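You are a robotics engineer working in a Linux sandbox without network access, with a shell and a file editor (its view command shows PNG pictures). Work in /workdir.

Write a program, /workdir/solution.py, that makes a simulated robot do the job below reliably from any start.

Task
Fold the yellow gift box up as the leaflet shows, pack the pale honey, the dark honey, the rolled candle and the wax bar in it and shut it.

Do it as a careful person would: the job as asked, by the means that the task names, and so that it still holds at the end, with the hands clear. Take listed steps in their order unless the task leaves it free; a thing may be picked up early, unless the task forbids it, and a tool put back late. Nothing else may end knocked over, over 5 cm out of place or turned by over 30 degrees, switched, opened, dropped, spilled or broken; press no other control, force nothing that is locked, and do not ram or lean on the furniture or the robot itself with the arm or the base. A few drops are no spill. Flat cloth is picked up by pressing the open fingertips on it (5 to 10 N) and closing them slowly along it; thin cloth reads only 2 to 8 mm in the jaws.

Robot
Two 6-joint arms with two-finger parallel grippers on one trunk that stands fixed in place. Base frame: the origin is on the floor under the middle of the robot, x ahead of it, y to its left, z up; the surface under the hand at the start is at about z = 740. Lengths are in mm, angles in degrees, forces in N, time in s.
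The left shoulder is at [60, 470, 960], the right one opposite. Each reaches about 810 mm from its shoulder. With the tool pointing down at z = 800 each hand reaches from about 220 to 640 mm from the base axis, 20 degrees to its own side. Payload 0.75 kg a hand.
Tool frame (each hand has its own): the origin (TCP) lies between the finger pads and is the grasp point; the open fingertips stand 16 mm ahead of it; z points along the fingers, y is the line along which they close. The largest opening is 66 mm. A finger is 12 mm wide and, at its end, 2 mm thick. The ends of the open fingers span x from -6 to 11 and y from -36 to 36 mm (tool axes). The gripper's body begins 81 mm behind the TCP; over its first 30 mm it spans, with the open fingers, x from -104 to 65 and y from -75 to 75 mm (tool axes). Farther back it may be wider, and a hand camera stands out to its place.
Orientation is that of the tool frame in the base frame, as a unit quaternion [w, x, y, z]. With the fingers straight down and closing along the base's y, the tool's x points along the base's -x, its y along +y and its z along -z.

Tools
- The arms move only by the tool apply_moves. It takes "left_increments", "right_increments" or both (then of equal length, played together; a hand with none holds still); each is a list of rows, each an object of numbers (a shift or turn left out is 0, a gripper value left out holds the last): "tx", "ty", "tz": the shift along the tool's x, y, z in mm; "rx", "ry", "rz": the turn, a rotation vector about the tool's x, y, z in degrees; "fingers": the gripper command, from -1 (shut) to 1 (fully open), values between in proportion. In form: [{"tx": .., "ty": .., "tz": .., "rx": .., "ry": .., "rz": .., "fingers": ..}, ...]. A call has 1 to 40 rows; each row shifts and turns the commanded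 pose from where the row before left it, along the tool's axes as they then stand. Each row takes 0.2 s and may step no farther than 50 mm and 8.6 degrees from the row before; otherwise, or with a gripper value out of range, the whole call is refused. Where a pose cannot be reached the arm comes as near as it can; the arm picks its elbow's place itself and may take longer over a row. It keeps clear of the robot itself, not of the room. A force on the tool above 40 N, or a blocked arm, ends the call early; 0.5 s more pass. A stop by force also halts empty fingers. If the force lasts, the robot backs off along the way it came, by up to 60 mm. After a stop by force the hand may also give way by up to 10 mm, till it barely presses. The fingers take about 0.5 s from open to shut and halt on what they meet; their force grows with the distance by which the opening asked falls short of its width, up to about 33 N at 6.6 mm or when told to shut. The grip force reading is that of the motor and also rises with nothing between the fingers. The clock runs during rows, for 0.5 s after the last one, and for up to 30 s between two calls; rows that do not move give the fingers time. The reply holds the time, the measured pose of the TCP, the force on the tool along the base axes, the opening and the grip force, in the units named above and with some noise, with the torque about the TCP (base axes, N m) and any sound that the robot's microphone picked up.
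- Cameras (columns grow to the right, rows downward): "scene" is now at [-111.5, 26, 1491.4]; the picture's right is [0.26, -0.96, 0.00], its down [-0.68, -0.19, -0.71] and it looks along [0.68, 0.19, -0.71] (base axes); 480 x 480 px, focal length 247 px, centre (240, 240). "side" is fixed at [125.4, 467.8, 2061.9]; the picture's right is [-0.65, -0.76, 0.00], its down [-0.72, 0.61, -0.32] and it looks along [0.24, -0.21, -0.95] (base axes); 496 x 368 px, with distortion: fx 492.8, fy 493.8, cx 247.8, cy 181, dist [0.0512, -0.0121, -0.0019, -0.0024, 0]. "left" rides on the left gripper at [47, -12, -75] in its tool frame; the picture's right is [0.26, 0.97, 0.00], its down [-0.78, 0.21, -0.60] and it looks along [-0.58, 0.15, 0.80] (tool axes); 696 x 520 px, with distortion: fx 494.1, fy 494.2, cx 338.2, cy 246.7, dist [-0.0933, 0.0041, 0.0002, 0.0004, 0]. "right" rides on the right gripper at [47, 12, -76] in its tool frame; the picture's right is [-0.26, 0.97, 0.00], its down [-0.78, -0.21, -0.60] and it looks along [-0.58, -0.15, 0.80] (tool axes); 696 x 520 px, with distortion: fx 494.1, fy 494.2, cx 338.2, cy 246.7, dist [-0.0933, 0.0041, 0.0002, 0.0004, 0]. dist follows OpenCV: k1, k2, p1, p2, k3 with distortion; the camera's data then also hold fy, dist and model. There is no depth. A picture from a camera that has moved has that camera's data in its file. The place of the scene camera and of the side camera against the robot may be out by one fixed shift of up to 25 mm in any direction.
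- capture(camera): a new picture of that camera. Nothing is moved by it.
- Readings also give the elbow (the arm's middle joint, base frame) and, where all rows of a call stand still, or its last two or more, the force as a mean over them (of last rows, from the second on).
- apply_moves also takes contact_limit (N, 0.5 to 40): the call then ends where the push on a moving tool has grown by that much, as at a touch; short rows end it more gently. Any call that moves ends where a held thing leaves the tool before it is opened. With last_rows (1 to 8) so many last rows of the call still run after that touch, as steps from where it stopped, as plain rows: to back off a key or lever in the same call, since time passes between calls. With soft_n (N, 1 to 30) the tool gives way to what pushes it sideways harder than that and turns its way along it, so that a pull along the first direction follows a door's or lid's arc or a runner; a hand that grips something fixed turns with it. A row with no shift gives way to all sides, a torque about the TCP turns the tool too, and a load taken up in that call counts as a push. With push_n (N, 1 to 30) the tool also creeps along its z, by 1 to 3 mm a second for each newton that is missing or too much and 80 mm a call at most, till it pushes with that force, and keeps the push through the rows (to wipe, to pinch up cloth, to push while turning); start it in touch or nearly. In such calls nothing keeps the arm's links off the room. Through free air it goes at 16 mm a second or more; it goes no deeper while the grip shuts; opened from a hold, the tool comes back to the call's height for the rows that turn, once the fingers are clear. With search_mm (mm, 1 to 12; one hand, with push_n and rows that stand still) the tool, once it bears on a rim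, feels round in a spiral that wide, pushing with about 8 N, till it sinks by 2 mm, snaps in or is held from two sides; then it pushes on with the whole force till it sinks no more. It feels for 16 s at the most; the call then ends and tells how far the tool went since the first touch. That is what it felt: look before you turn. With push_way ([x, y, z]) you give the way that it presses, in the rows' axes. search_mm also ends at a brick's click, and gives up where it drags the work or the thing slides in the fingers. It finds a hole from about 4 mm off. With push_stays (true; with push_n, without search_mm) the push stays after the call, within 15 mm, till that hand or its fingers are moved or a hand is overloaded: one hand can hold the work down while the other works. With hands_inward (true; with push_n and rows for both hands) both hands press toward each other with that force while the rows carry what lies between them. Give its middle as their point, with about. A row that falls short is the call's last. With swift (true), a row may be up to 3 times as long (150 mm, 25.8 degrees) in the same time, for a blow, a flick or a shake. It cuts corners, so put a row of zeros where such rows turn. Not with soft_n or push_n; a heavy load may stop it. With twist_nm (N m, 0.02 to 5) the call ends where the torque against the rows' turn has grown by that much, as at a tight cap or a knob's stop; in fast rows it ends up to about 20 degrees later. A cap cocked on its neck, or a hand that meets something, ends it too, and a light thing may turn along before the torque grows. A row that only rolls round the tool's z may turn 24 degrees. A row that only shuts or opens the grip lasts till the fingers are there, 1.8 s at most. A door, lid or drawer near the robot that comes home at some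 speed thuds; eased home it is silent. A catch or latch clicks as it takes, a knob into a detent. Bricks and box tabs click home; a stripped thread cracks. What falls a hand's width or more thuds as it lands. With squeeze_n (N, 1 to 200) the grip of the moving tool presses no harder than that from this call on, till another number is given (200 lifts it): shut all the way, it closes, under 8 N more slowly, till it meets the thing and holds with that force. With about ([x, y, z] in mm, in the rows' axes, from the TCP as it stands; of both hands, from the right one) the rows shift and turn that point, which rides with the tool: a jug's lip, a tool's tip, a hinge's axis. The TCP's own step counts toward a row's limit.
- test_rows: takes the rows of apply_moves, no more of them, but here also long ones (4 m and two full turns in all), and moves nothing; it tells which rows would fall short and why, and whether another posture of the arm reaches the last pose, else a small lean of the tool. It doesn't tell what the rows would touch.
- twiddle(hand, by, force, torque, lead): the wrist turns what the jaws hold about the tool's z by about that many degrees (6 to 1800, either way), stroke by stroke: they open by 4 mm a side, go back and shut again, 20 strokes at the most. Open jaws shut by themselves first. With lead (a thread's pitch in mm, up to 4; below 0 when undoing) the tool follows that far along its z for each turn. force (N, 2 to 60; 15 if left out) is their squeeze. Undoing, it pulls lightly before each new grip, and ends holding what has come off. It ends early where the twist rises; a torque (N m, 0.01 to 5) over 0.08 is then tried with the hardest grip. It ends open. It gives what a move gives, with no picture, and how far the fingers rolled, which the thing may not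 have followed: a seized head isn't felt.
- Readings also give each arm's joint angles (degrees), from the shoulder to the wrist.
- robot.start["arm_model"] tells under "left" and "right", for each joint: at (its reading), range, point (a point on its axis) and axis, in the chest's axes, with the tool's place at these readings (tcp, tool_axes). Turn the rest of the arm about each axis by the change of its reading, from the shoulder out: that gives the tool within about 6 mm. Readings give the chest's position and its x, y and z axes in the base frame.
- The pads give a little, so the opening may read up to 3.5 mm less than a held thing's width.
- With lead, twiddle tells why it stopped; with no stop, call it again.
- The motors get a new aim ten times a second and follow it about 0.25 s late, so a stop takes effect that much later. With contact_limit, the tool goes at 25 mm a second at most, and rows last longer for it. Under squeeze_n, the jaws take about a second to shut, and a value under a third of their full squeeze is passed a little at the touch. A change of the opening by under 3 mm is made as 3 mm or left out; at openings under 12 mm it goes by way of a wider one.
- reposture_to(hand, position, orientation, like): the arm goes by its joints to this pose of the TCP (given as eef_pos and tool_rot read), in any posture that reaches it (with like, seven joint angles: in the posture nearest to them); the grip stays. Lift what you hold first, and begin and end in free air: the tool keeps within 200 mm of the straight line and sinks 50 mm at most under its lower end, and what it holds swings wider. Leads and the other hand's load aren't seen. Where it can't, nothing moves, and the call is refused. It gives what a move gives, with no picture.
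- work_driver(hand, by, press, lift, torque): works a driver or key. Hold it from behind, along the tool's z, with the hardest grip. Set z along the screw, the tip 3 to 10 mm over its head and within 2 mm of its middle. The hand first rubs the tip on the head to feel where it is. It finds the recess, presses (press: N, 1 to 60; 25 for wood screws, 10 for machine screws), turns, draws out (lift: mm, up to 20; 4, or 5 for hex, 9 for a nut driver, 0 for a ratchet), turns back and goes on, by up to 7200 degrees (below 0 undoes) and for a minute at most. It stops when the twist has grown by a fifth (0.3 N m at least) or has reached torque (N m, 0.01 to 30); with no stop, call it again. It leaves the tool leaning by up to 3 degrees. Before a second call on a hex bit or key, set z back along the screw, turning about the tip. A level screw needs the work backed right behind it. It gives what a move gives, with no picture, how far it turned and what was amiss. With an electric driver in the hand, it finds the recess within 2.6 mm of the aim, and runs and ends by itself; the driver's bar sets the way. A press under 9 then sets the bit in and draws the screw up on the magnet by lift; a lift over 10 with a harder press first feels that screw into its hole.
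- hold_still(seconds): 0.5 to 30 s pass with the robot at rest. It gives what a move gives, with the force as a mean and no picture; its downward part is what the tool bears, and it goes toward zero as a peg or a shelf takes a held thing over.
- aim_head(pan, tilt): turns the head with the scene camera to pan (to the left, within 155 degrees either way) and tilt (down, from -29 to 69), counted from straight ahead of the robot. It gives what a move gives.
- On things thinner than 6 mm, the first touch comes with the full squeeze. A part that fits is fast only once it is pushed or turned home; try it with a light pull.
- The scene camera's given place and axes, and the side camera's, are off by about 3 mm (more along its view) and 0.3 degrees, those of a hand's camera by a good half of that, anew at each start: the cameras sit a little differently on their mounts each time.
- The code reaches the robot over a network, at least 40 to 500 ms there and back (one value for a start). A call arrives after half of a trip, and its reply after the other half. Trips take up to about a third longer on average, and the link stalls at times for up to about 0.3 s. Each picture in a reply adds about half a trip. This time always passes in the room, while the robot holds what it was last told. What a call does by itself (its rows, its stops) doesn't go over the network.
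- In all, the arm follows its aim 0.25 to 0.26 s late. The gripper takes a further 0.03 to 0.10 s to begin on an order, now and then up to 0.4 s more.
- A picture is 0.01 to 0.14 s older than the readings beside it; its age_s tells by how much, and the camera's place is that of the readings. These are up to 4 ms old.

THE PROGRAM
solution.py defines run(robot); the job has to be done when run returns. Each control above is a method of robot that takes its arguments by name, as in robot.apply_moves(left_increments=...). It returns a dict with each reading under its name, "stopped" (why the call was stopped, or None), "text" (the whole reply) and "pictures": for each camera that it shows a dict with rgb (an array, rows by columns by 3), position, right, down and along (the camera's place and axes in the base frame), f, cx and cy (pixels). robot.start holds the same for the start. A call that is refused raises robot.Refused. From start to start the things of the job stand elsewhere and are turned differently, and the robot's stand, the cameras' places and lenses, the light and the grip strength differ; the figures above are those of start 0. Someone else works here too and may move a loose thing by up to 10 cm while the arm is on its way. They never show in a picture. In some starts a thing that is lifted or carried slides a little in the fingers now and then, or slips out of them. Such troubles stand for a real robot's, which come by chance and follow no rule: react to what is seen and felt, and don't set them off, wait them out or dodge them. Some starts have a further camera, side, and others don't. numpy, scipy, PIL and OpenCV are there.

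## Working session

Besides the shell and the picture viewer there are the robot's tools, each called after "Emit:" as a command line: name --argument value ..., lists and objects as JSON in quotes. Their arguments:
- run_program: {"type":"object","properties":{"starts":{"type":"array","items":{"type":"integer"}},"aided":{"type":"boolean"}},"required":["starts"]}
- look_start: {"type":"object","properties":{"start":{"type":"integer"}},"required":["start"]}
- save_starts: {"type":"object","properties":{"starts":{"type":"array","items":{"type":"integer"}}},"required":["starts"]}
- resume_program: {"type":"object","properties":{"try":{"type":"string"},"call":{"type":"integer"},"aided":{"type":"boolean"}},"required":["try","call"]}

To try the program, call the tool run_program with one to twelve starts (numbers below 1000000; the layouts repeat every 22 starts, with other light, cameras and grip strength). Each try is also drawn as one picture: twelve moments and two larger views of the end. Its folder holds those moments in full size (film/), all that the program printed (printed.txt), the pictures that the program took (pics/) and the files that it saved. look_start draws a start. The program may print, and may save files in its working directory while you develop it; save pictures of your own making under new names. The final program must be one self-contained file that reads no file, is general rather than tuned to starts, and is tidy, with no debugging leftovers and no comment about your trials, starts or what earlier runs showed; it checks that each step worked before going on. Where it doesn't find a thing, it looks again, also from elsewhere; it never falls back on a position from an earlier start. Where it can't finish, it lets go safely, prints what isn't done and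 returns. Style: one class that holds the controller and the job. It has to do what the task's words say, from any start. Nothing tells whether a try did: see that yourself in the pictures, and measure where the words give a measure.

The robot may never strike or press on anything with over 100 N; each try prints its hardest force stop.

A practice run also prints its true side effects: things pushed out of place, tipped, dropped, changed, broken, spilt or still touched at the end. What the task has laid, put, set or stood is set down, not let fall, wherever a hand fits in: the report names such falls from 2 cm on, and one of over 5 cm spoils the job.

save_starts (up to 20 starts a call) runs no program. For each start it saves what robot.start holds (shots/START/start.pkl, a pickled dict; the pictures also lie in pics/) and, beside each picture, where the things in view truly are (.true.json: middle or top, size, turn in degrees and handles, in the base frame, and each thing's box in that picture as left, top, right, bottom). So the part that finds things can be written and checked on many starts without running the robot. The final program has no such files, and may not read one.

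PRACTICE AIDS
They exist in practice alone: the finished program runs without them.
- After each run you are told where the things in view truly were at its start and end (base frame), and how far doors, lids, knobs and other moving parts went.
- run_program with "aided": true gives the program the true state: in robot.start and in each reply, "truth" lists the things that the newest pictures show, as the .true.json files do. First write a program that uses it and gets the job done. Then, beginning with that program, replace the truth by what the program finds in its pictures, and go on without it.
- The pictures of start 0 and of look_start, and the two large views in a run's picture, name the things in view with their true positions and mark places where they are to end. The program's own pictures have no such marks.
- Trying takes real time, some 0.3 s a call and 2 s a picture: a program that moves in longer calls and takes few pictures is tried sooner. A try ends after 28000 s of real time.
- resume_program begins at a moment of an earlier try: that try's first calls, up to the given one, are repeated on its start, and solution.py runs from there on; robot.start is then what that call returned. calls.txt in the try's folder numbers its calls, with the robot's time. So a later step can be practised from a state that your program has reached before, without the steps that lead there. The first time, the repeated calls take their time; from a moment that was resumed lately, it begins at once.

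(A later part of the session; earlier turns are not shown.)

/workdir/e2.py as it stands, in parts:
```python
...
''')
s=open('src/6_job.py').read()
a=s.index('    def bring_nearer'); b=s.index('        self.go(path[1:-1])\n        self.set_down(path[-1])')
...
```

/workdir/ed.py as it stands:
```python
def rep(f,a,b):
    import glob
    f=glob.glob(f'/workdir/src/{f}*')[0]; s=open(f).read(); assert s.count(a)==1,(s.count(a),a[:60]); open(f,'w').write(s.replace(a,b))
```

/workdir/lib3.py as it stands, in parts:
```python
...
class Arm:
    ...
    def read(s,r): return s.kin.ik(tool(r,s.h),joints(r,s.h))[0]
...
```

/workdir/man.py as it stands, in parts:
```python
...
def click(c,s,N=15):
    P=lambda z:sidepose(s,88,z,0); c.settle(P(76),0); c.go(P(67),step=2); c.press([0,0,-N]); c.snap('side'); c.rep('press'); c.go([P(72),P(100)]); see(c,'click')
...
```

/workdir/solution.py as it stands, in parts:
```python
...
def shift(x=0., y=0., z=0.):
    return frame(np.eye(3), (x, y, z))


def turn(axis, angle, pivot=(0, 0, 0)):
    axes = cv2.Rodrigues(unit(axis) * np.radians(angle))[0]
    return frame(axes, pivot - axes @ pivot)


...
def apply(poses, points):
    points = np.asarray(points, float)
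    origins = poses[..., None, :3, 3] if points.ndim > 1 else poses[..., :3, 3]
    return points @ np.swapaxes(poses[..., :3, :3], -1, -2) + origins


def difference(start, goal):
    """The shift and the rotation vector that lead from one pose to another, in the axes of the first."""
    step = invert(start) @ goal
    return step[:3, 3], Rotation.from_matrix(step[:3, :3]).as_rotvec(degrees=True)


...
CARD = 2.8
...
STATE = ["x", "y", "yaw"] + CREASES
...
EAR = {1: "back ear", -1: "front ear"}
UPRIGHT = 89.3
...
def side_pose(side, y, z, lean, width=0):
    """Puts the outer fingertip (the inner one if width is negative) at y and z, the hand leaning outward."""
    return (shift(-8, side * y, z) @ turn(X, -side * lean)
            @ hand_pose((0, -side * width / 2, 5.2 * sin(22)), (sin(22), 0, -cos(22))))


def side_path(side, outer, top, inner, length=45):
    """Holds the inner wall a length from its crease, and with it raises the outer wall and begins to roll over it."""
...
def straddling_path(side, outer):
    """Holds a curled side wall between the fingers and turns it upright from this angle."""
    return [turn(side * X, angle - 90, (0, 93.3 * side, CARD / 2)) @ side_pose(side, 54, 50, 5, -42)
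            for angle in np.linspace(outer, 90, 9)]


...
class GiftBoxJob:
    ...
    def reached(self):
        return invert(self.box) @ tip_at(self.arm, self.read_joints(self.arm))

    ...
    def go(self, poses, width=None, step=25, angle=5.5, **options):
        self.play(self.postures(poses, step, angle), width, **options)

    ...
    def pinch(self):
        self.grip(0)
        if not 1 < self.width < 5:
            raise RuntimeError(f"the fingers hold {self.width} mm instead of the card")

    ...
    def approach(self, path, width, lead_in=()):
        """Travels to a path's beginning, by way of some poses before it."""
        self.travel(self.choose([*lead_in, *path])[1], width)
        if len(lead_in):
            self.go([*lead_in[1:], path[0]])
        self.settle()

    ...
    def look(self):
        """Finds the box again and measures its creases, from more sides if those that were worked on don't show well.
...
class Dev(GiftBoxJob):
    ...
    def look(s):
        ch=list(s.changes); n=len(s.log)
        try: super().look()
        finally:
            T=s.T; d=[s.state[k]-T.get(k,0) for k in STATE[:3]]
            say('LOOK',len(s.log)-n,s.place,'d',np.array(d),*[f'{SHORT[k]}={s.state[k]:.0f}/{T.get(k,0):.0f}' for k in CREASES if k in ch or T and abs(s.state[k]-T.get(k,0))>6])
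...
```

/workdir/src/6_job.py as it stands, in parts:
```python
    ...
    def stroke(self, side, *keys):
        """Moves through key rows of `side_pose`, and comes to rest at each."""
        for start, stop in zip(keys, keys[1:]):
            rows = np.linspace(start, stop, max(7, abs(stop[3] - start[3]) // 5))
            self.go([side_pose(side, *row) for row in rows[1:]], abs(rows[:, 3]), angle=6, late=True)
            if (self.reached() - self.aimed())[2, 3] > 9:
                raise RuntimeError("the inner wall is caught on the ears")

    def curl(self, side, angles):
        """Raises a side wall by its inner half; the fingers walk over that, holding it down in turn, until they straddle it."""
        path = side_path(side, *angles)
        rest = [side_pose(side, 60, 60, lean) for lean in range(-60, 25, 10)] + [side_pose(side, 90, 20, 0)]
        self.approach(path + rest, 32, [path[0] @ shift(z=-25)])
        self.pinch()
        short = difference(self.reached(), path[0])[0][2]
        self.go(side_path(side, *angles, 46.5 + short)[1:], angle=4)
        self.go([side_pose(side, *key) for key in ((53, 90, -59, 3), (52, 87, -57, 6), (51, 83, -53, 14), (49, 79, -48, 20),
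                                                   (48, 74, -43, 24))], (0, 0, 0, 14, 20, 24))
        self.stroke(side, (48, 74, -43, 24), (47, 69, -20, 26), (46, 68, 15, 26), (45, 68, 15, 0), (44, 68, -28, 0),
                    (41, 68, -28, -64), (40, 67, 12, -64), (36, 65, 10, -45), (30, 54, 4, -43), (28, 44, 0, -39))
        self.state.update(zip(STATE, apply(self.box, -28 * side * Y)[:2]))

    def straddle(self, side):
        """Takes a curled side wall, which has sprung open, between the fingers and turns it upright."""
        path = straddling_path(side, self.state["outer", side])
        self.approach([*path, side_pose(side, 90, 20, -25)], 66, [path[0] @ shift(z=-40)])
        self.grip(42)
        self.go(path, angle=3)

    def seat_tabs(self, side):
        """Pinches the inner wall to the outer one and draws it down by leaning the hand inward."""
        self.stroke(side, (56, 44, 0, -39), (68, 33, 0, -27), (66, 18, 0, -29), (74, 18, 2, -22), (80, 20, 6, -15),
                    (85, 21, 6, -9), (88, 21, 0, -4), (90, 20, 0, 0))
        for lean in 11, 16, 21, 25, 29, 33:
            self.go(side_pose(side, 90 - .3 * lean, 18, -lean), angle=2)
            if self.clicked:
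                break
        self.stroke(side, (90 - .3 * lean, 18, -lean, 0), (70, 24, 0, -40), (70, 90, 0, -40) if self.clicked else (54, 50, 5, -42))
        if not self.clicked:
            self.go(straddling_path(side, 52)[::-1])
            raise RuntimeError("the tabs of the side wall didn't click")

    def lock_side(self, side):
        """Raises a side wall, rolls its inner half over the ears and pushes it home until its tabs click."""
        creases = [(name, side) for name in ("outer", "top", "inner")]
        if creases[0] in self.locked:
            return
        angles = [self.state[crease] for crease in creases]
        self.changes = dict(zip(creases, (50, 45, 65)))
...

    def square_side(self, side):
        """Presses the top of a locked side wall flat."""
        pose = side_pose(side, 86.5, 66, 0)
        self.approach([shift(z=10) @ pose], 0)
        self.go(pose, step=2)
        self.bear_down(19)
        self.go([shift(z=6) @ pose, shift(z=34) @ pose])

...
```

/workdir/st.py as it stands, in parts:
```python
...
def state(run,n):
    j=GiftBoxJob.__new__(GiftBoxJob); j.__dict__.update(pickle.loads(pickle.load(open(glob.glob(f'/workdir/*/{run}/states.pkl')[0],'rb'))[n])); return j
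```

```bash
cd /workdir && cat src/5_motion.py
```

```text
ATTEMPTS = 5
# What a step raises when it fails, or when a picture makes no sense.
TROUBLE = RuntimeError, ValueError, cv2.error


class GiftBoxJob:
    """Controls the arms and does the job. Poses and pushes are given in the box frame."""

    def __init__(self, robot):
        self.robot, self.reply = robot, robot.start
        self.left, self.right = self.make_arm("left", -1), self.make_arm("right", 1)
        self.arm = self.left
        self.state = dict.fromkeys(STATE, 0.)
        self.changes, self.locked = {}, set()
        self.room = SimpleNamespace(leaflet=None, table=None, board=None, goods={})
        self.clicked, self.holding = False, None

    # ------------------------------------------------------------ moving an arm

    def make_arm(self, name, sign):
        model = self.reply["arm_model"][name]
        tcp = self.read_tcp(name)
        arm = SimpleNamespace(
            name=name, sign=sign, limits=np.array(model["range"])[MOVING_JOINTS],
            shoulder=np.add(self.reply["chest position"], model["point"][1]), errors=np.zeros(len(ERROR_SPREAD)),
            mount=invert(tcp) @ camera_pose(self.reply["pictures"][name]), command=tcp, in_step=False, fingers=1.,
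            bias=np.zeros(6), heading=np.zeros(6), took=None)
        arm.q = self.read_joints(arm)
        return arm

    def read_tcp(self, name):
        return frame(Rotation.from_quat(np.roll(self.reply[name + "_tool_rot"], -1)).as_matrix(), self.reply[name + "_eef_pos"])

    def read_joints(self, arm):
        return nearest_joints(arm, self.read_tcp(arm.name), np.array(self.reply[arm.name + "_joint angles"])[MOVING_JOINTS])

    @contextmanager
    def using(self, arm):
        self.arm, before = arm, self.arm
        try:
            yield
        finally:
            self.arm = before

    @property
    def place(self):
        return np.array([self.state[key] for key in STATE[:3]])

    @property
    def box(self):
        return on_table(self.place)

    @property
    def expected(self):
        return {**self.state, **self.changes}

    @property
    def headroom(self):
        """The height above which the hand is clear of the box and the goods."""
        return max(90, box_corners(self.expected)[:, 2].max() + 22, box_corners(self.state)[:, 2].max() + 22)

    @property
    def width(self):
        return self.reply[self.arm.name + "_gripper_width"]

    @property
    def load(self):
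        return self.reply[self.arm.name + "_force"][2]

    def reached(self):
        return invert(self.box) @ tip_at(self.arm, self.read_joints(self.arm))

    def aimed(self):
        return invert(self.box) @ tip_at(self.arm, self.arm.q)

    def call(self, control, **arguments):
        """Runs a control with the present arm. Any stop is trouble, unless card has only slid between the fingers."""
        arm = self.arm
        try:
            self.reply = getattr(self.robot, control)(**arguments)
        except self.robot.Refused as refusal:
            raise RuntimeError(f"{control} was refused: {refusal}") from refusal
        self.clicked |= "click" in self.reply["text"]
        if self.reply["stopped"] or "out of reach" in self.reply["text"]:
            arm.q, arm.command, arm.in_step = self.read_joints(arm), self.read_tcp(arm.name), False
            arm.bias = SAG * weight_torques(arm, arm.q)
            reason = self.reply["stopped"] or "a pose was out of reach"
            if "held thing" not in reason or self.width < 1 or arm.took:
                raise RuntimeError(reason)

    def lead(self, q, push=None):
        """How far the joints have to be commanded beyond q to overcome weight and friction, and to push."""
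        arm = self.arm
        torques = weight_torques(arm, q)
        extra = (FRICTION + LOAD_FRICTION * abs(torques)) * arm.heading + arm.bias
        if push is not None:
            levers = self.levers(q)
            give = levers * .0573 / STIFFNESS[:, None]
            extra = extra + give @ (self.box[:3, :3] @ push - np.linalg.solve(levers.T @ give, levers.T @ extra))
        return extra - SAG * torques

    def levers(self, q):
        """How far the fingertips move for a degree of each joint."""
        tcp, points, axes = chain(self.arm, q)
        return np.radians(np.cross(axes, (tcp @ TIP)[:3, 3] - points))

    def play(self, postures, width=None, push=None, late=False, **options):
        """One row for each posture. Widths are spread over the rows; `late` holds the quick fingers back by a row."""
        arm = self.arm
        fingers = np.full(len(postures), arm.fingers)
        if width is not None:
            widths = np.interp(np.linspace(0, 1, len(postures) + 1)[1:], np.linspace(0, 1, np.size(width)), np.ravel(width))
            fingers = np.clip(widths / 33 - 1, -1, 1)
        if late:
            postures, fingers = [*postures, postures[-1]], np.r_[arm.fingers, fingers]
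        rows, origins = [], []
        previous = self.read_joints(arm) if push is None else arm.q
        for number, (q, opening) in enumerate(zip(postures, fingers)):
            arm.heading = np.clip(arm.heading + (q - previous) / (.06 if push is None else .4), -1, 1)
            start, goal = arm.command, chain(arm, q + self.lead(q, push))[0]
            offset, rotation = difference(start, goal)
            for part in np.linspace(0, 1, int(max(norm(offset) / 49, norm(rotation) / 8.5)) + 2)[1:]:
                command = blend(start, goal, part)
                values = np.hstack([*difference(arm.command, command), opening]).tolist()
                rows.append(dict(zip(("tx", "ty", "tz", "rx", "ry", "rz", "fingers"), values)))
                origins.append(number)
                arm.command = command
            arm.q, arm.fingers, previous = q, opening, q
        for first in range(0, len(rows), 40):
            self.call("apply_moves", **{arm.name + "_increments": rows[first:first + 40]}, **options)
            if self.reply["stopped"]:
                row = re.search(r"row (\d+)", self.reply["stopped"])
                rest = origins[:first + (int(row[1]) if row else 40)][-1]
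                return self.play(postures[rest:], 33 * (1 + np.r_[0, fingers[rest:]]), push, **options)

    def postures(self, poses, step=25, angle=5.5, q=None):
        """Postures along straight lines through the poses."""
        q = self.arm.q if q is None else q
        start, found = tip_at(self.arm, q), []
        for goal in self.box @ np.reshape(poses, (-1, 4, 4)):
            offset, rotation = difference(start, goal)
            count = max(1, int(np.ceil(max(norm(offset) / step, norm(rotation) / angle) - 1e-3)))
            for part in np.linspace(0, 1, count + 1)[1:]:
                target = posture_for(self.arm, blend(start, goal, part), q)
                found.extend(np.linspace(q, target, int(abs(target - q).max() / (1.6 * angle)) + 2)[1:])
                q = target
            start = goal
        return found

    def go(self, poses, width=None, step=25, angle=5.5, **options):
        self.play(self.postures(poses, step, angle), width, **options)

    def settle(self):
        """Takes out what friction has left between the hand and its aim, in free air."""
        arm = self.arm
        for _ in range(2):
            if norm((self.reached() - self.aimed())[:3, 3]) > 1.2:
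                miss = arm.q - self.read_joints(arm)
                arm.bias = arm.bias + .8 * miss * (miss * arm.heading > 0)
                self.play([arm.q])
        arm.bias = arm.bias / 2

    def press(self, force):
        self.arm.heading[1:3] = np.clip(-force * .0573 * self.levers(self.arm.q)[1:3, 2], -1, 1)
        self.play([self.arm.q] * 2, push=-force * Z)

    def bear_down(self, least):
        """Presses harder and harder until the readings show this force."""
        for force in range(least + 2, least + 27, 6):
            self.press(force)
            if self.load > least:
                break

    def grip(self, width, squeeze=200):
        self.arm.fingers = float(np.clip(width / 33 - 1, -1, 1))
        self.call("apply_moves", **{self.arm.name + "_increments": [{"fingers": self.arm.fingers}]}, squeeze_n=squeeze)

    def pinch(self):
        self.grip(0)
        if not 1 < self.width < 5:
            raise RuntimeError(f"the fingers hold {self.width} mm instead of the card")

    def wait(self, seconds):
        self.call("hold_still", seconds=seconds)

    def reposture(self, q):
        """Goes by the joints; this alone can bend the wrist the other way, and it brings the command back in step."""
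        arm = self.arm
        target = q - SAG * weight_torques(arm, q)
        tcp = chain(arm, target)[0]
        self.call("reposture_to", hand=arm.name, position=tcp[:3, 3].tolist(), like=np.insert(target, 2, 0).tolist(),
                  orientation=np.roll(Rotation.from_matrix(tcp[:3, :3]).as_quat(), 1).tolist())
        arm.q, arm.command, arm.in_step, arm.bias, arm.heading = q, tcp, True, np.zeros(6), np.zeros(6)

    def column(self, q, height):
        """Postures up from q until all of the hand is above a height, as straight as the arm's reach and joints allow."""
        arm, found = self.arm, [q]
        pose = tip_at(arm, q)
        rise = max(0, TABLE_Z + height - apply(pose, HAND_CORNERS)[:, 2].min())
        for z in np.linspace(0, rise, int(np.ceil(rise / 36)) + 1)[1:]:
            wrist = chain(arm, found[0])[1][4] + z * Z - arm.shoulder
            q = posture_for(arm, shift(*z * Z - unit(wrist) * max(0, norm(wrist) - 599)) @ pose, q)
            found.append(np.clip(q, arm.limits[:, 0] + 6, arm.limits[:, 1] - 6))
        return found

    def arc(self, start, goal):
        """Postures evenly between two, as few as the rows allow."""
        poses = [chain(self.arm, q)[0] for q in np.linspace(start, goal, 9)]
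        size = max(max(norm(offset) / 42, norm(rotation) / 7.5) for offset, rotation in map(difference, poses, poses[1:]))
        return list(np.linspace(start, goal, int(max(8 * size, abs(goal - start).max() / 12)) + 2)[1:])

    def travel(self, q, width=None):
        """Up, over the box and down to a posture."""
        arm = self.arm
        line = np.linspace(tip_at(arm, arm.q)[:2, 3], tip_at(arm, q)[:2, 3], 9)
        height = self.headroom if norm(line - self.place[:2]).min() < 260 else 90
        by_joints = q[4] * arm.q[4] < 0 or not arm.in_step
        for extra in range(45 * by_joints, 106, 15):
            up, down = self.column(arm.q, height + extra), self.column(q, height + extra)[::-1]
            over = self.arc(up[-1], down[0])
            if min(apply(tip_at(arm, p), HAND_CORNERS)[:, 2].min() for p in over) > TABLE_Z + height - 8:
                break
        held = 33 * (arm.fingers + 1)
        width = held if width is None else width
        if by_joints:
            self.play(up)
            self.reposture(down[0])
            up = over = []
        if len(down) > 1:
            down.insert(-1, .3 * down[-2] + .7 * down[-1])
        self.play(up[1:] + over + down, [held] * max(len(up), 1) + [width] * len(over + down))

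    def choose(self, *paths, bends=(1, -1)):
        """The number of the path that leaves the joints most leeway, and the posture in which to begin it."""
        options = [(*leeway(self.arm, self.box @ np.array(path), bend), number)
                   for number, path in enumerate(paths) for bend in bends]
        spare, q, number = max(options, key=lambda option: option[0] - .02 * abs(option[1][3]))
        if spare < 1:
            raise RuntimeError("the arm can't reach the work")
        return number, q

    def approach(self, path, width, lead_in=()):
        """Travels to a path's beginning, by way of some poses before it."""
        self.travel(self.choose([*lead_in, *path])[1], width)
        if len(lead_in):
            self.go([*lead_in[1:], path[0]])
        self.settle()

    def park(self):
        arm = self.arm
        spot = arm.shoulder * (1, 1, 0) + (300, 40, TABLE_Z + 300)
        self.travel(posture_for(arm, hand_pose(spot), RESTING), 66)

    # ------------------------------------------------------------ looking

    def capture(self, camera):
        self.reply = {**self.reply, **self.robot.capture(camera=camera)}
        return self.reply["pictures"][camera]

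    def snapshot(self):
        return make_view(self.capture(self.arm.name), self.arm, self.read_joints(self.arm))

    def photograph(self, target, distance, swivel=0, tilt=0, lean=0):
        """A hand camera's view of a point of the base frame, from the side of the shoulder swivelled by an angle."""
        arm = self.arm
        bearing = turn(Z, atan2(*(target - arm.shoulder)[1::-1]))
        camera = invert(TIP) @ arm.mount
        height = self.headroom if norm(target[:2] - self.place[:2]) < 200 else 90
        for more, back in lattice((0, -10, 10, -20, 20, 30, 40), range(0, 200, 20)):
            pose = bearing @ turn(X, tilt) @ turn(Y, -lean - more) @ turn(Z, swivel + 15 * arm.sign) @ hand_pose(0 * X)
            pose[:3, 3] = target - apply(pose @ camera, unit((0, -.2, 1)) * (distance + back))
            (spare, q), corners = leeway(arm, pose[None], 1), apply(pose, HAND_CORNERS)
            if spare > 5 and corners[:, 2].min() > TABLE_Z + height and clearance(self.room, corners).min() > 25:
                self.travel(q, 66)
                return self.snapshot()
        raise RuntimeError("the arm can't bring its camera to the work")

    def calibrate(self, shots):
        """Learns how far the arm's readings are off, from views of the flat blank in different postures."""
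        arm = self.arm
        views, spread = [], LOOSE if arm is self.left else {}
        for x, y, *viewpoint in shots:
            view = self.photograph(apply(self.box, (x, y, 0)), *viewpoint)
            rough = overlay([view], self.state)
            refine([view], rough, rough, LOOSE, (24, 14, 8, 5, 3, 3), jitter=20)
            count, share = support([view])
            if count > 80 and share > .8:
                view.jitter = np.zeros(6)
                mount_camera(view)
                views.append(view)
                for tolerance in (60, 20, 6, 2, 1, 1):
                    self.state = adjust(views, self.state, self.state, spread, tolerance, .5, calibrate=True)
        if len(views) < .6 * len(shots):
            raise RuntimeError(f"the {arm.name} hand's camera doesn't see the flat box")

    def search(self, find, enough, what):
        """Looks round with the head until a thing is found; gives its place and the view."""
        for pan, tilt in (15, 45), (-12, 52), (35, 52), (10, 66), (10, 30):
            self.call("aim_head", pan=pan, tilt=tilt)
            view = make_view(self.capture("scene"))
            place, score = find(view)
            if score > enough:
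                return place, view
        raise RuntimeError(f"{what} isn't seen")

    def survey(self):
        """Finds the blank, the leaflet, the table and the board, and calibrates both arms."""
        room = self.room
        for arm in self.right, self.left:
            with self.using(arm):
                self.park()
        blank, view = self.search(find_blank, .6, "the flat box")
        self.state.update(zip(STATE, blank))
        room.table = find_table(view, blank[:2])
        room.leaflet = self.search(find_leaflet, .4, "the leaflet")[0]
        room.board = self.search(find_board, .1, "the board with the goods")[0]
        self.calibrate([(60, 0, 430), (20, 0, 300, 75), (0, 30, 240, 40, -30), (130, 0, 250, 0, 0, -15), (0, -30, 240, -40, 30),
                        (20, 0, 300, -75), (40, 0, 260, -140, 0, 20)])
        head_error = (self.place - blank) * (1, 1, 0)
        room.leaflet, room.board = room.leaflet + head_error, room.board + head_error
        room.table[:, 2] -= room.table[:, :2] @ head_error[:2]
        self.park()
        with self.using(self.right):
            self.calibrate([(30, -60, 420), (0, -120, 300, 45, -15), (60, -120, 300, -45, 15)])
            self.look_at_goods(list(GOODS), list(GOODS), room.board)
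            self.park()

    def look(self):
        """Finds the box again and measures its creases, from more sides if those that were worked on don't show well.

        A thing that was let go between the box's walls is packed, and is no longer among the goods in the room.
        """
        middles = [apply(folded(crease, self.expected), PANELS[crease].corners).mean(0) for crease in self.changes]
        target = apply(self.box, np.mean(middles or [0 * X], 0) * (.3, .8, .5) - 12 * X)
        views = []
        for viewpoint in (410,), (400, 35, -20), (400, -35, 20), (540,):
            views.append(self.photograph(target, *viewpoint))
            state, lead = fit_box(views, self.state, self.changes, self.locked)
            count, share = support(views)
            if count > 50 and share > .45 and lead > 3:
                self.state, self.changes = state, {}
                self.room.goods = {name: place for name, place in self.room.goods.items()
                                   if (abs(apply(invert(self.box), place[:3])[:2]) > (45, 72)).any()}
                return
        raise RuntimeError("the box isn't seen as it should be")

    def look_at_goods(self, names, wanted, near):
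        """Finds the named things round a place, from two sides, and from farther off if a wanted one isn't there."""
        for distance, swivel in (250 + 35 * len(wanted), 45), (450, 25), (450, 70):
            views = [self.photograph(np.r_[near[:2], TABLE_Z + 30], distance, way * swivel) for way in (1, -1)]
            found = find_goods(views, names, near)
            if len(found) == len(GOODS):
                self.room.board = board_under(found, self.room.board)
            if len(wanted) == 1 and wanted[0] not in [*found, "wax bar"]:
                found.update(find_lying(views, wanted[0], near, found))
            self.room.goods.update(found)
            if set(wanted) <= set(found):
                return
        raise RuntimeError("not seen: " + ", ".join(set(wanted) - set(found)))
```

```bash
cd /workdir && cat src/2_grips.py; cat res.txt; cat mk; cat src/dev.py
```

```text
# ---------------------------------------------------------------- the hand's ways round the box, in the box frame

WALL = {1: "back", -1: "front"}
EAR = {1: "back ear", -1: "front ear"}
UPRIGHT = 89.3
HOVER = shift(z=-70)
HOLDING = (52, 45, 60)
EARS_IN = {"front": 85, "back": 72, **{(ear, side): 80 for ear in EAR.values() for side in (1, -1)}}
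TRAY = {crease: UPRIGHT for crease in CREASES if "lid" not in PANELS[crease].moved_by}


def drum(radius, heights):
    return np.array([(radius * cos(angle), radius * sin(angle), z) for angle, z in lattice(range(0, 360, 15), heights)])


# Each thing's yellow part, its width, where it is gripped, how far the hand leans, and its place in the box.
GOODS = {"pale honey": SimpleNamespace(solid=drum(19.3, (30, 39)), width=40, grip=(3, 0, 20), lean=36, slot=(25, -40)),
         "dark honey": SimpleNamespace(solid=drum(19.3, (30, 39)), width=40, grip=(3, 0, 20), lean=36, slot=(25, 11)),
         "rolled candle": SimpleNamespace(solid=drum(16, (0, 34)), width=32, grip=(4, 0, 17), lean=25, slot=(-9, -15)),
         "wax bar": SimpleNamespace(solid=lattice((-21.5, 21.5), (-12.5, 12.5), (0, 20)), width=26, grip=(0, 0, 6), lean=27,
                                    slot=(3, 48))}


def steering_grip():
    """Both fingertips on the flat left back ear, 57 mm apart."""
    return hand_pose((88, 116.5, CARD), jaws=(-44, 39, 0))


def carrying_grip():
    return folded("front", {"front": 87}) @ hand_pose((-76.5, 0, CARD / 2), X, Z)


def prying_pose(end, height, lean, width):
    """One fingertip is on the flat wall beside its left ear, and the hand leans about that fingertip."""
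    return turn(X, lean, (0, 79.5, height)) @ hand_pose((85 * end, 81.5 + width / 2, height))


def wall_pose(end, wall, ear):
    """Holds the left ear of a wall."""
    pose = hand_pose((98 * end, 122, CARD / 2), (-cos(52) * end, -sin(52), 0), end * Z)
    return folded((EAR[end], 1), {WALL[end]: wall, (EAR[end], 1): ear}) @ pose


def wall_path(end, start, stop):
    """Swings a wall by its ear, which is bent so that the hand stays above the table."""
    keys = np.array([(0, 48, 0), (20, 42, 0), (40, 33, 0), (60, 22, 0), (80, 8, -1),
                     (100, -5, -2), (120, -15, -2), (168, -36, -2)])
    walls = np.linspace(start, stop, int(abs(stop - start) / 20) + 2)
    ears, drops = (np.interp(walls, keys[:, 0], keys[:, column]) for column in (1, 2))
    return [shift(z=drop) @ wall_pose(end, wall, ear) for wall, ear, drop in zip(walls, ears, drops)]


def ear_pose(end, side, outward, away, roll, width):
    """One fingertip pins the flat side wall while the other sweeps the ear in; the hand leans outward and away."""
    gap, beyond = (44, 38.5) if end > 0 else (42, 41)
    up = unit((-end * sin(away) / cos(away), side * sin(outward) / cos(outward), 1))
    jaws = np.array([end * cos(roll), -side * sin(roll), 0])
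    jaws = unit(jaws - Z * (jaws @ up) / up[2])
    pose = hand_pose((end * (56.5 - gap), side * (90 + beyond), CARD) + jaws * width / 2, -up, side * jaws)
    return shift(z=5.2 * abs(pose[2, 0]) + 2 * max(jaws[2], 0)) @ pose


def ear_stages(end, count):
    if end > 0:
        return between([(46, -3, 5, 66), (46, 0, 12, 27), (42, 22, 36, 24), (26, 28, 54, 32), (8, 27, 60, 66)], count)
    return between([(36, -2, 4, 66), (36, 2, 12, 27), (33, 16, 30, 26), (22, 22, 50, 28), (2, 18, 60, 66)], count)


def rocking_grip(side, angle):
    return folded("front", {"front": angle}) @ hand_pose((-76.5, -20 * side, CARD / 2), (cos(25), side * sin(25), 0), -side * Z)


def rocked(side, roll):
    """The box rolled over the crease of a side wall that lies on the table."""
    return turn(-Y, np.interp(roll, (40, 90), (0, 22)), (-58.2, 0, 0)) @ turn(-side * X, roll, (0, 93.3 * side, CARD / 2))


def back_ear_grip(side, wall, ear):
    pose = hand_pose((100.5, 121 * side, CARD / 2), (-cos(39), -side * sin(39), 0), -side * Z)
    return folded(("back ear", side), {"back": wall, ("back ear", side): ear}) @ pose


def side_pose(side, y, z, lean, width=0):
    """Puts the outer fingertip (the inner one if width is negative) at y and z, the hand leaning outward."""
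    return (shift(-8, side * y, z) @ turn(X, -side * lean)
            @ hand_pose((0, -side * width / 2, 5.2 * sin(22)), (sin(22), 0, -cos(22))))


def side_path(side, outer, top, inner, length=45):
    """Holds the inner wall a length from its crease, and with it raises the outer wall and begins to roll over it."""
    path = []
    for outer, top, inner in between([(outer, top, inner), (70, 8, 8), (83, 21, 13), (88, 44, 17)], 4):
        slopes = np.cumsum([outer, top, inner])
        lengths = np.array([63, 6.9, length])
        path.append(side_pose(side, 93.3 + lengths @ cos(slopes), CARD / 2 + lengths @ sin(slopes), min(90 - slopes[2], 56)))
    return path


def straddling_path(side, outer):
    """Holds a curled side wall between the fingers and turns it upright from this angle."""
    return [turn(side * X, angle - 90, (0, 93.3 * side, CARD / 2)) @ side_pose(side, 54, 50, 5, -42)
            for angle in np.linspace(outer, 90, 9)]


def goods_grip(name, foot, heading, lean):
    return shift(*foot) @ turn(Z, heading) @ hand_pose(GOODS[name].grip, (sin(lean), 0, -cos(lean)))


def grips_on(name, lying, packing):
    """For packing, a standing thing is held as it goes into the box. A lying one is held so that it can be stood up."""
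    if lying:
        return np.array([goods_grip(name, 0 * X, 0, 52), goods_grip(name, 0 * X, 0, 42) @ FLIP])
    leans = [GOODS[name].lean] if packing else range(10, 41, 10)
    step = 10 if name != "wax bar" else 180 if packing else 90
    return np.array([goods_grip(name, 0 * X, *way) for way in lattice(range(0, 360, step), leans)])


def makeshift_grips(name, lying):
    """A lying thing is gripped from above, to be turned round; a standing one far off is gripped flatter and askew."""
    if lying:
        return np.vstack(either_way([goods_grip(name, 0 * X, *way) for way in lattice((0, -15, 15), (90, 65, 115))]))
    ways = lattice(range(0, 360, 90 if name == "wax bar" else 30), (-15, 0, 15), (20, 40, 50))
    return np.array([goods_grip(name, 0 * X, heading + skew, lean) for heading, skew, lean in ways])


def packing_path(name):
    """Comes in well over the right wall and down to the thing's place."""
    pose = goods_grip(name, (*GOODS[name].slot, CARD), 0, GOODS[name].lean)
    return [shift(-20, -170 - pose[1, 3], 88) @ pose, shift(-12, -40 - pose[1, 3], 88) @ pose, shift(-10, 0, 70) @ pose,
            shift(z=45) @ pose, pose]


def holding_pose(heading):
    """The shut right hand, lying nearly flat, bears on the box's front right corner."""
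    return shift(-50, -89, 68) @ turn(Z, heading) @ hand_pose(10 * X, (sin(70), 0, -cos(70)), Z) @ turn(Z, 15)


def holding_path(pose):
    back = unit(pose[:3, 2] * (-1, -1, 0))
    return np.array([shift(*280 * back + 130 * Z) @ pose, shift(z=50) @ pose @ shift(z=-100), shift(z=5) @ pose @ shift(z=-70)])


def wing_pose(side, angle, lid=0):
    pose = hand_pose((195.6, 130 * side, CARD / 2), (-cos(18), -side * sin(18), 0), -side * Z)
    return folded(("wing", side), {"back": UPRIGHT, "lid": lid, ("wing", side): angle}) @ pose


def tuck_pose(angle, slant, lid=0):
    """Holds the tuck flap; the lid bends along a little."""
    pose = hand_pose((273.2, 0, CARD / 2), (-cos(slant), -sin(slant), 0), Z)
    return shift(-.05 * angle) @ folded("tuck", {"back": UPRIGHT, "lid": lid + .06 * angle, "tuck": angle}) @ pose


def lid_pose(lid, lean, width):
    """The rear fingertip on the lid."""
    spot = apply(folded("lid", {"back": UPRIGHT, "lid": lid}), (187.2, 0, 0)) + 12 * X
    return shift(*spot) @ turn(Y, -lean) @ hand_pose((-width / 2, 0, 0), jaws=X)


def closing_path(lid, tuck, count):
    """Poses and widths that shut the lid from these angles.

    One finger on the lid and one on the tuck flap curl the flap in and lead it behind the front wall. The first
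    then pushes the lid down, while the second guides the flap.
    """
    least = min(lid, 40)
    keys = [(lid, tuck - 12, 5, 30, 0), (lid, tuck, 10, 30, 0), (max(lid, 12), max(tuck, 70), 25, 15, 0),
            (max(least, 16), 90, 38, 4, 0), (max(least, 18), 108, 42, 0, 0), (max(least, 35), 108, 42, -1, 4),
            (55, 108, 42, -1, 9), (66, 108, 42, -1, 12)]
    poses, widths = [], []
    for lid, tuck, behind, gap, ahead in between(keys, count):
        angles = {"back": UPRIGHT, "lid": lid, "tuck": tuck}
        on_lid, on_tuck = apply(folded("lid", angles), (229.2 - behind, 0, -gap)), apply(folded("tuck", angles), (267.2, 0, 0))
        jaws = unit(on_lid - on_tuck)
        widths.append(min(66, norm(on_lid - on_tuck)))
        poses.append(shift(ahead) @ hand_pose(on_tuck + jaws * widths[-1] / 2, np.cross(Y, jaws), jaws))
    pushing = between([(lid, atan2(jaws[2], jaws[0]), widths[-1]), (80, 7, 47), (84, -2, 66), (89, -8, 66)], count)[1:]
    return poses + [lid_pose(*key) for key in pushing], widths + list(pushing[:, 2])


def stage(paths, shapes, helping=(), enough=30):
    """What a stage of the job needs of the box's place: one path of each group in reach, and free room.

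    The paths are the left hand's, and `helping` are the right hand's.
    """
    groups = [(hand, np.array(group).reshape(-1, *np.shape(group)[-3:]))
              for hand, some in (("left", paths), ("right", helping)) for group in some]
    room = np.vstack(shapes + [apply(group[0], HAND_CORNERS).reshape(-1, 3) for _, group in groups])
    return SimpleNamespace(groups=groups, room=room[np.unique(room // 15, axis=0, return_index=True)[1]], enough=enough)


def either_way(path):
    return [path, [pose @ FLIP for pose in path]]


def stages():
    def prying(end):
        return [prying_pose(end, 70, 0, 66)] + [prying_pose(end, 2, lean, 61) for lean in (0, 15, 30, 47)]

    def raising(end, stop):
        return [shift(y=22) @ wall_pose(end, 0, 48)] + wall_path(end, 0, stop)

    carrying = either_way([carrying_grip()])
    flaps_up = {**EARS_IN, ("outer", 1): 44, ("outer", -1): 44}
    return {
        "back wall": stage([prying(1), raising(1, 120)], [box_corners({"back": angle}) for angle in (0, 30, 120)], enough=15),
        "front wall": stage([wall_path(1, 90, 168), prying(-1), raising(-1, 168), carrying],
                            [box_corners({"back": back, "front": front}) for back, front in ((147, 0), (80, 25))]),
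        "ears": stage([[ear_pose(end, side, *keys) for keys in ear_stages(end, 3)] for end in (1, -1) for side in (1, -1)]
                      + [carrying], [box_corners(EARS_IN)]),
        "rocking": stage([[rocked(side, roll) @ rocking_grip(side, 90) for roll in range(0, 93, 23)] for side in (1, -1)],
                         [box_corners(EARS_IN)] + [apply(rocked(side, roll), box_corners({**EARS_IN, ("outer", side): roll}))
                                                   for side in (1, -1) for roll in (45, 70, 92)]),
        "sides": stage([side_path(side, 42, 0, 0) + [side_pose(side, 50, 65, lean) for lean in (-40, -20, 0, 15)]
                        + [side_pose(side, 88, 18, lean) for lean in (6, -21)] for side in (1, -1)]
                       + [[back_ear_grip(1, 72, 78), back_ear_grip(1, 92, 90)], carrying], [box_corners(flaps_up)]),
        "packing": stage([packing_path(name) for name in GOODS] + [carrying],
                         [box_corners(TRAY), lattice((-100, -50, 0, 50), (-130, -160), [20])]),
        "wings": stage([[wing_pose(side, angle) for angle in range(0, 165, 20)] for side in (1, -1)] + [carrying],
                       [box_corners(TRAY)], helping=[[[holding_pose(heading)] for heading in HOLDING]]),
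        "lid": stage([sum((either_way([tuck_pose(angle, slant) for angle in range(0, 106, 15)]) for slant in (0, 25, -25)), []),
                      either_way(closing_path(0, 56, 1)[0]), carrying], [box_corners(TRAY)])}


STAGES = stages()


ATTEMPTS=3
class NoClick(Dev):
    spoiled=()
    def seat_tabs(s,side):
        if side in s.spoiled: return super().seat_tabs(side)
        s.spoiled+=(side,)
        s.stroke(side, (56, 44, 0, -39), (68, 33, 0, -27), (66, 18, 0, -29), (74, 18, 2, -22), (79, 20, 6, -16))
        s.stroke(side, (79, 20, 6, -16), (70, 24, 0, -40), (54, 50, 5, -42)); s.go(straddling_path(side, 52)[::-1])
        raise RuntimeError('test')
def job(robot): NoClick(robot).work(0,16)
cd /workdir; cat src/[0-9]*.py src/truth.py src/dev.py - > solution.py; python3 -m pyflakes solution.py 2>/dev/null | grep -i undefined; python3 -c "import runpy; runpy.run_path('solution.py')"
import pickle,glob,traceback,time,copy
np.set_printoptions(precision=1,suppress=True,linewidth=200)
_out=[]
def say(*a): _out.append(' '.join(map(str,a))); open('out.txt','w').write('\n'.join(_out)+'\n')
class Count:
    def __init__(s,r): s.r=r; s.start=r.start; s.Refused=r.Refused; s.n=0; s.hook=None
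    def __getattr__(s,a):
        def f(**k):
            r=getattr(s.r,a)(**k); s.n+=1; return r
        return f
class Dev(GiftBoxJob):
    verbose=0
    def __init__(s,robot,run=None,n=0):
        s.done=0; s.tr=[]
        r=Count(robot); s.log=[]; s.saves={}; s.T={}; s.things={}; s.t0=time.time()
        if run: s.__dict__.update(pickle.loads(pickle.load(open(glob.glob(f'/workdir/*/{run}/states.pkl')[0],'rb'))[n])); s.robot=r; s.reply=robot.start; r.n=n
        else: super().__init__(r)
    def save(s,tag=''):
        s.saves[s.robot.n]=pickle.dumps({k:v for k,v in s.__dict__.items() if k not in('robot','reply','log','saves','t0','verbose','survey')})
        pickle.dump(s.saves,open('states.pkl','wb'))
        if tag: say(f"#{s.robot.n} {tag} t={s.reply['clock']:.0f}",*([__import__('resource').getrusage(0).ru_maxrss//1000] if tag=='END' else []))
    def truth(s):
        t=s.reply.get('truth',[]); s.things.update({x['name']:x for x in t}); return true_state(t,s.state['yaw'])
    def capture(s,camera):
        p=super().capture(camera); T=s.truth(); s.T.update(T)
        s.log.append(dict(n=s.robot.n,cam=camera,pic=dict(p,rgb=cv2.imencode('.webp',p['rgb'],[cv2.IMWRITE_WEBP_QUALITY,101])[1]),q=s.read_joints(s.arm),T=dict(s.T),things=dict(s.things),seen=[x['name'] for x in s.reply.get('truth',[])],state=dict(s.state),changes=dict(s.changes),locked=set(s.locked),
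            arm=SimpleNamespace(**{**s.arm.__dict__,'views':[]}),room=copy.deepcopy(s.room),stack=[f.name for f in traceback.extract_stack()][-8:-1]))
        pickle.dump(s.log[-1],open(f'pic{s.robot.n:04d}.pkl','wb')); s.log[-1]=0; return p
    def rep(s,tag=''):
        T=s.truth(); ch={k:v for k,v in T.items() if k in CREASES and abs(v-s.T.get(k,0))>1.5}; s.T.update(ch); b=''
        if 'x' in T: b=f"box{apply(invert(s.box),[T['x'],T['y'],s.things['yellow gift box']['centre'][2]]).round().astype(int)}{T['yaw']-s.state['yaw']:.0f}/{s.things['yellow gift box']['tilt']}"
        say(s.robot.n,tag,s.aimed()[:3,3].round().astype(int),'e',(s.reached()-s.aimed())[:3,3],'F',(s.box[:3,:3].T@s.reply[s.arm.name+'_force']).round().astype(int),'w',s.width,b,' '.join(f'{SHORT[k]}={v:.0f}' for k,v in ch.items()))
    def call(s,control,**k):
        try: super().call(control,**k)
        except RuntimeError as e: s.rep('STOP '+str(e)[:100]); raise
        ex=[l for l in s.reply['text'].split('\n') if l and not l.startswith(('left','right','clock','chest','head','stop'))]
        if ex: say(s.robot.n,*ex)
        s.rep([f.name for f in traceback.extract_stack() if f.name not in('call','play','go')][-1])
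    def look(s):
        ch=list(s.changes); n=len(s.log)
        try: super().look()
        finally:
            T=s.T; d=[s.state[k]-T.get(k,0) for k in STATE[:3]]
            say('LOOK',len(s.log)-n,s.place,'d',np.array(d),*[f'{SHORT[k]}={s.state[k]:.0f}/{T.get(k,0):.0f}' for k in CREASES if k in ch or T and abs(s.state[k]-T.get(k,0))>6])
    def look_at_goods(s,*a):
        try: super().look_at_goods(*a)
        finally: say('GOODS',s.arm.name,*[f"{k[:4]} {v} d{v[:2]-s.things[k]['centre'][:2] if k in s.things else ''}" for k,v in s.room.goods.items() if k in a[1]])
    def better_place(s,name,grips):
        p=super().better_place(name,grips); say('PLACE',name,s.place,'->',p,s.merits(STAGES[name],np.array([s.place,p]))); return p
    def work(s,first=None,last=99):
        steps=sum(([(None,s.carry,n)]*bool(n)+[(n,*x) for x in xs] for _,n,xs in s.plan()),[])
        for i in range(s.done if first is None else first,min(last+1,len(steps))):
            n,f,*a=steps[i]; s.done=i; s.save(f'step{i} {f.__name__}{a}')
            def g(*a):
                try: return f(*a)
                except Exception as e: say('FAIL',f.__name__,a,str(e)[:90]); s.save(); raise
            if i==0: s.survey=g
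            try: s.insist(n,g,*a)
            finally: s.__dict__.pop('survey',0)
        s.done=i+1; s.save('END')
def run(robot):
    try: job(robot)
    except Exception as e: say('HALT',[l.strip() for l in traceback.format_exc().split('\n') if '^^' not in l][-2:-7:-1] if type(e) is not RuntimeError else e)
def which(robot,*opts):
    """picks the saved state whose clock is nearest"""
    def t(o): return float(re.search(rf'^#{o[1]} .*t=(\d+)',open(f'/workdir/data/{o[0]}/out.txt').read(),re.M)[1])
    return min(opts,key=lambda o:abs(t(o)-robot.start['clock'])+np.abs(pickle.loads(pickle.load(open(f'/workdir/data/{o[0]}/states.pkl','rb'))[o[1]])['left'].command[:3,3]-robot.start['left_eef_pos']).sum()/10)
_st=still_there
def still_there(view,name,place):
    r=_st(view,name,place); say('STILL',name,r,'%.2f'%max(outline_match([view],name,p,(4,8,14)) for p in place+lattice((-4,0,4),(-4,0,4),[0],(-2,2),[0]))); return r
```

```bash
cd /workdir && cp -r src src_117 && python3 - <<'E'
from ed import rep
s=open('src/6_job.py').read()
a=s.index('    def curl(self, side, angles):'); b=s.index('    def square_side(self, side):')
new='''    def curl(self, side, angles):
        """Raises a side wall by its inner half; the fingers walk over that, holding it down in turn, till they straddle it."""
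        path = side_path(side, *angles)
        rest = [side_pose(side, 60, 60, lean) for lean in range(-60, 25, 10)] + [side_pose(side, 90, 20, 0)]
        self.approach(path + rest, 32, [path[0] @ shift(z=-25)])
        self.pinch()
        short = difference(self.reached(), path[0])[0][2]
        self.go(side_path(side, *angles, 46.5 + short)[1:], angle=4)
        self.go([side_pose(side, *key) for key in ((53, 90, -59, 3), (52, 87, -57, 6), (51, 83, -53, 14), (49, 79, -48, 20),
                                                   (48, 74, -43, 24))], (0, 0, 0, 14, 20, 24))
        self.stroke(side, (48, 74, -43, 24), (47, 69, -20, 26), (46, 68, 15, 26), (45, 68, 15, 0), (44, 68, -28, 0),
                    (41, 68, -28, -64), (40, 67, 12, -64), (36, 65, 10, -45), (30, 54, 4, -43), (28, 44, 0, -39))
        self.state.update(zip(STATE, apply(self.box, -28 * side * Y)[:2]))
        self.stroke(side, (56, 44, 0, -39), (68, 33, 0, -27), (66, 18, 0, -29))

    def seat_tabs(self, side):
        """Pinches the inner wall to the outer one and draws it down by leaning the hand inward, until its tabs click."""
        self.clicked = False
        for _ in range(3):
            self.stroke(side, (66, 18, 0, -29), (74, 18, 2, -22), (80, 20, 6, -15), (85, 21, 6, -9), (88, 21, 0, -4),
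                        (90, 20, 0, 0))
            for lean in 11, 16, 21, 25, 29, 33:
                self.go(side_pose(side, 90 - .3 * lean, 18, -lean), angle=2)
                if self.clicked:
                    break
            self.stroke(side, (90 - .3 * lean, 18, -lean, 0), (70, 24, 0, -40))
            if self.clicked:
                return self.stroke(side, (70, 24, 0, -40), (70, 90, 0, -40))
        self.stroke(side, (70, 24, 0, -40), (54, 50, 5, -42))
        self.go(yielding_path(side))
        raise RuntimeError("the tabs of the side wall didn't click")

    def lock_side(self, side):
        """Raises a side wall, rolls its inner half over the ears and pushes it home."""
        creases = [(name, side) for name in ("outer", "top", "inner")]
        if creases[0] in self.locked:
            return
        angles = [self.state[crease] for crease in creases]
        if angles[1] + angles[2] > 75:
            raise RuntimeError("a side wall has sprung open and is too curled to be taken again")
        self.changes = dict(zip(creases, (50, 45, 65)))
        self.curl(side, angles)
        self.seat_tabs(side)
        self.locked.update(creases + [(ear, side) for ear in EAR.values()])
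        self.state.update(dict.fromkeys(self.locked, UPRIGHT))
        self.changes = {}
        self.look()

'''
open('src/6_job.py','w').write(s[:a]+new+s[b:])
rep(2,'''def straddling_path(side, outer):
    """Holds a curled side wall between the fingers and turns it upright from this angle."""
    return [turn(side * X, angle - 90, (0, 93.3 * side, CARD / 2)) @ side_pose(side, 54, 50, 5, -42)
            for angle in np.linspace(outer, 90, 9)]''','''def yielding_path(side):
    """Straddles a curled side wall and follows it as it springs open."""
    return [turn(-side * X, angle, (0, 93.3 * side, CARD / 2)) @ side_pose(side, 54, 50, 5, -42)
            for angle in np.linspace(0, 38, 9)]''')
E
cat src/[0-9]*.py > solution.py; python3 -m pyflakes solution.py; awk 'length>128{print FILENAME": "FNR": "length}' solution.py; ./mk < dryjob.txt; timeout 500 python3 dry.py "[3]" | tail -5
```

```text
3 ok 380 975 DRY 300,380,-4 m30| 405,380,-14 m27| 425,380,-8 m30| 445,390,-12 m27| 445,335,20 m30| 385,255,12 m30| 445,270,26 m30| (23, 23, [208, -16, 839], ['pack', 'take', 'go']) 
; 
python3.13: No module named pyflakes
```

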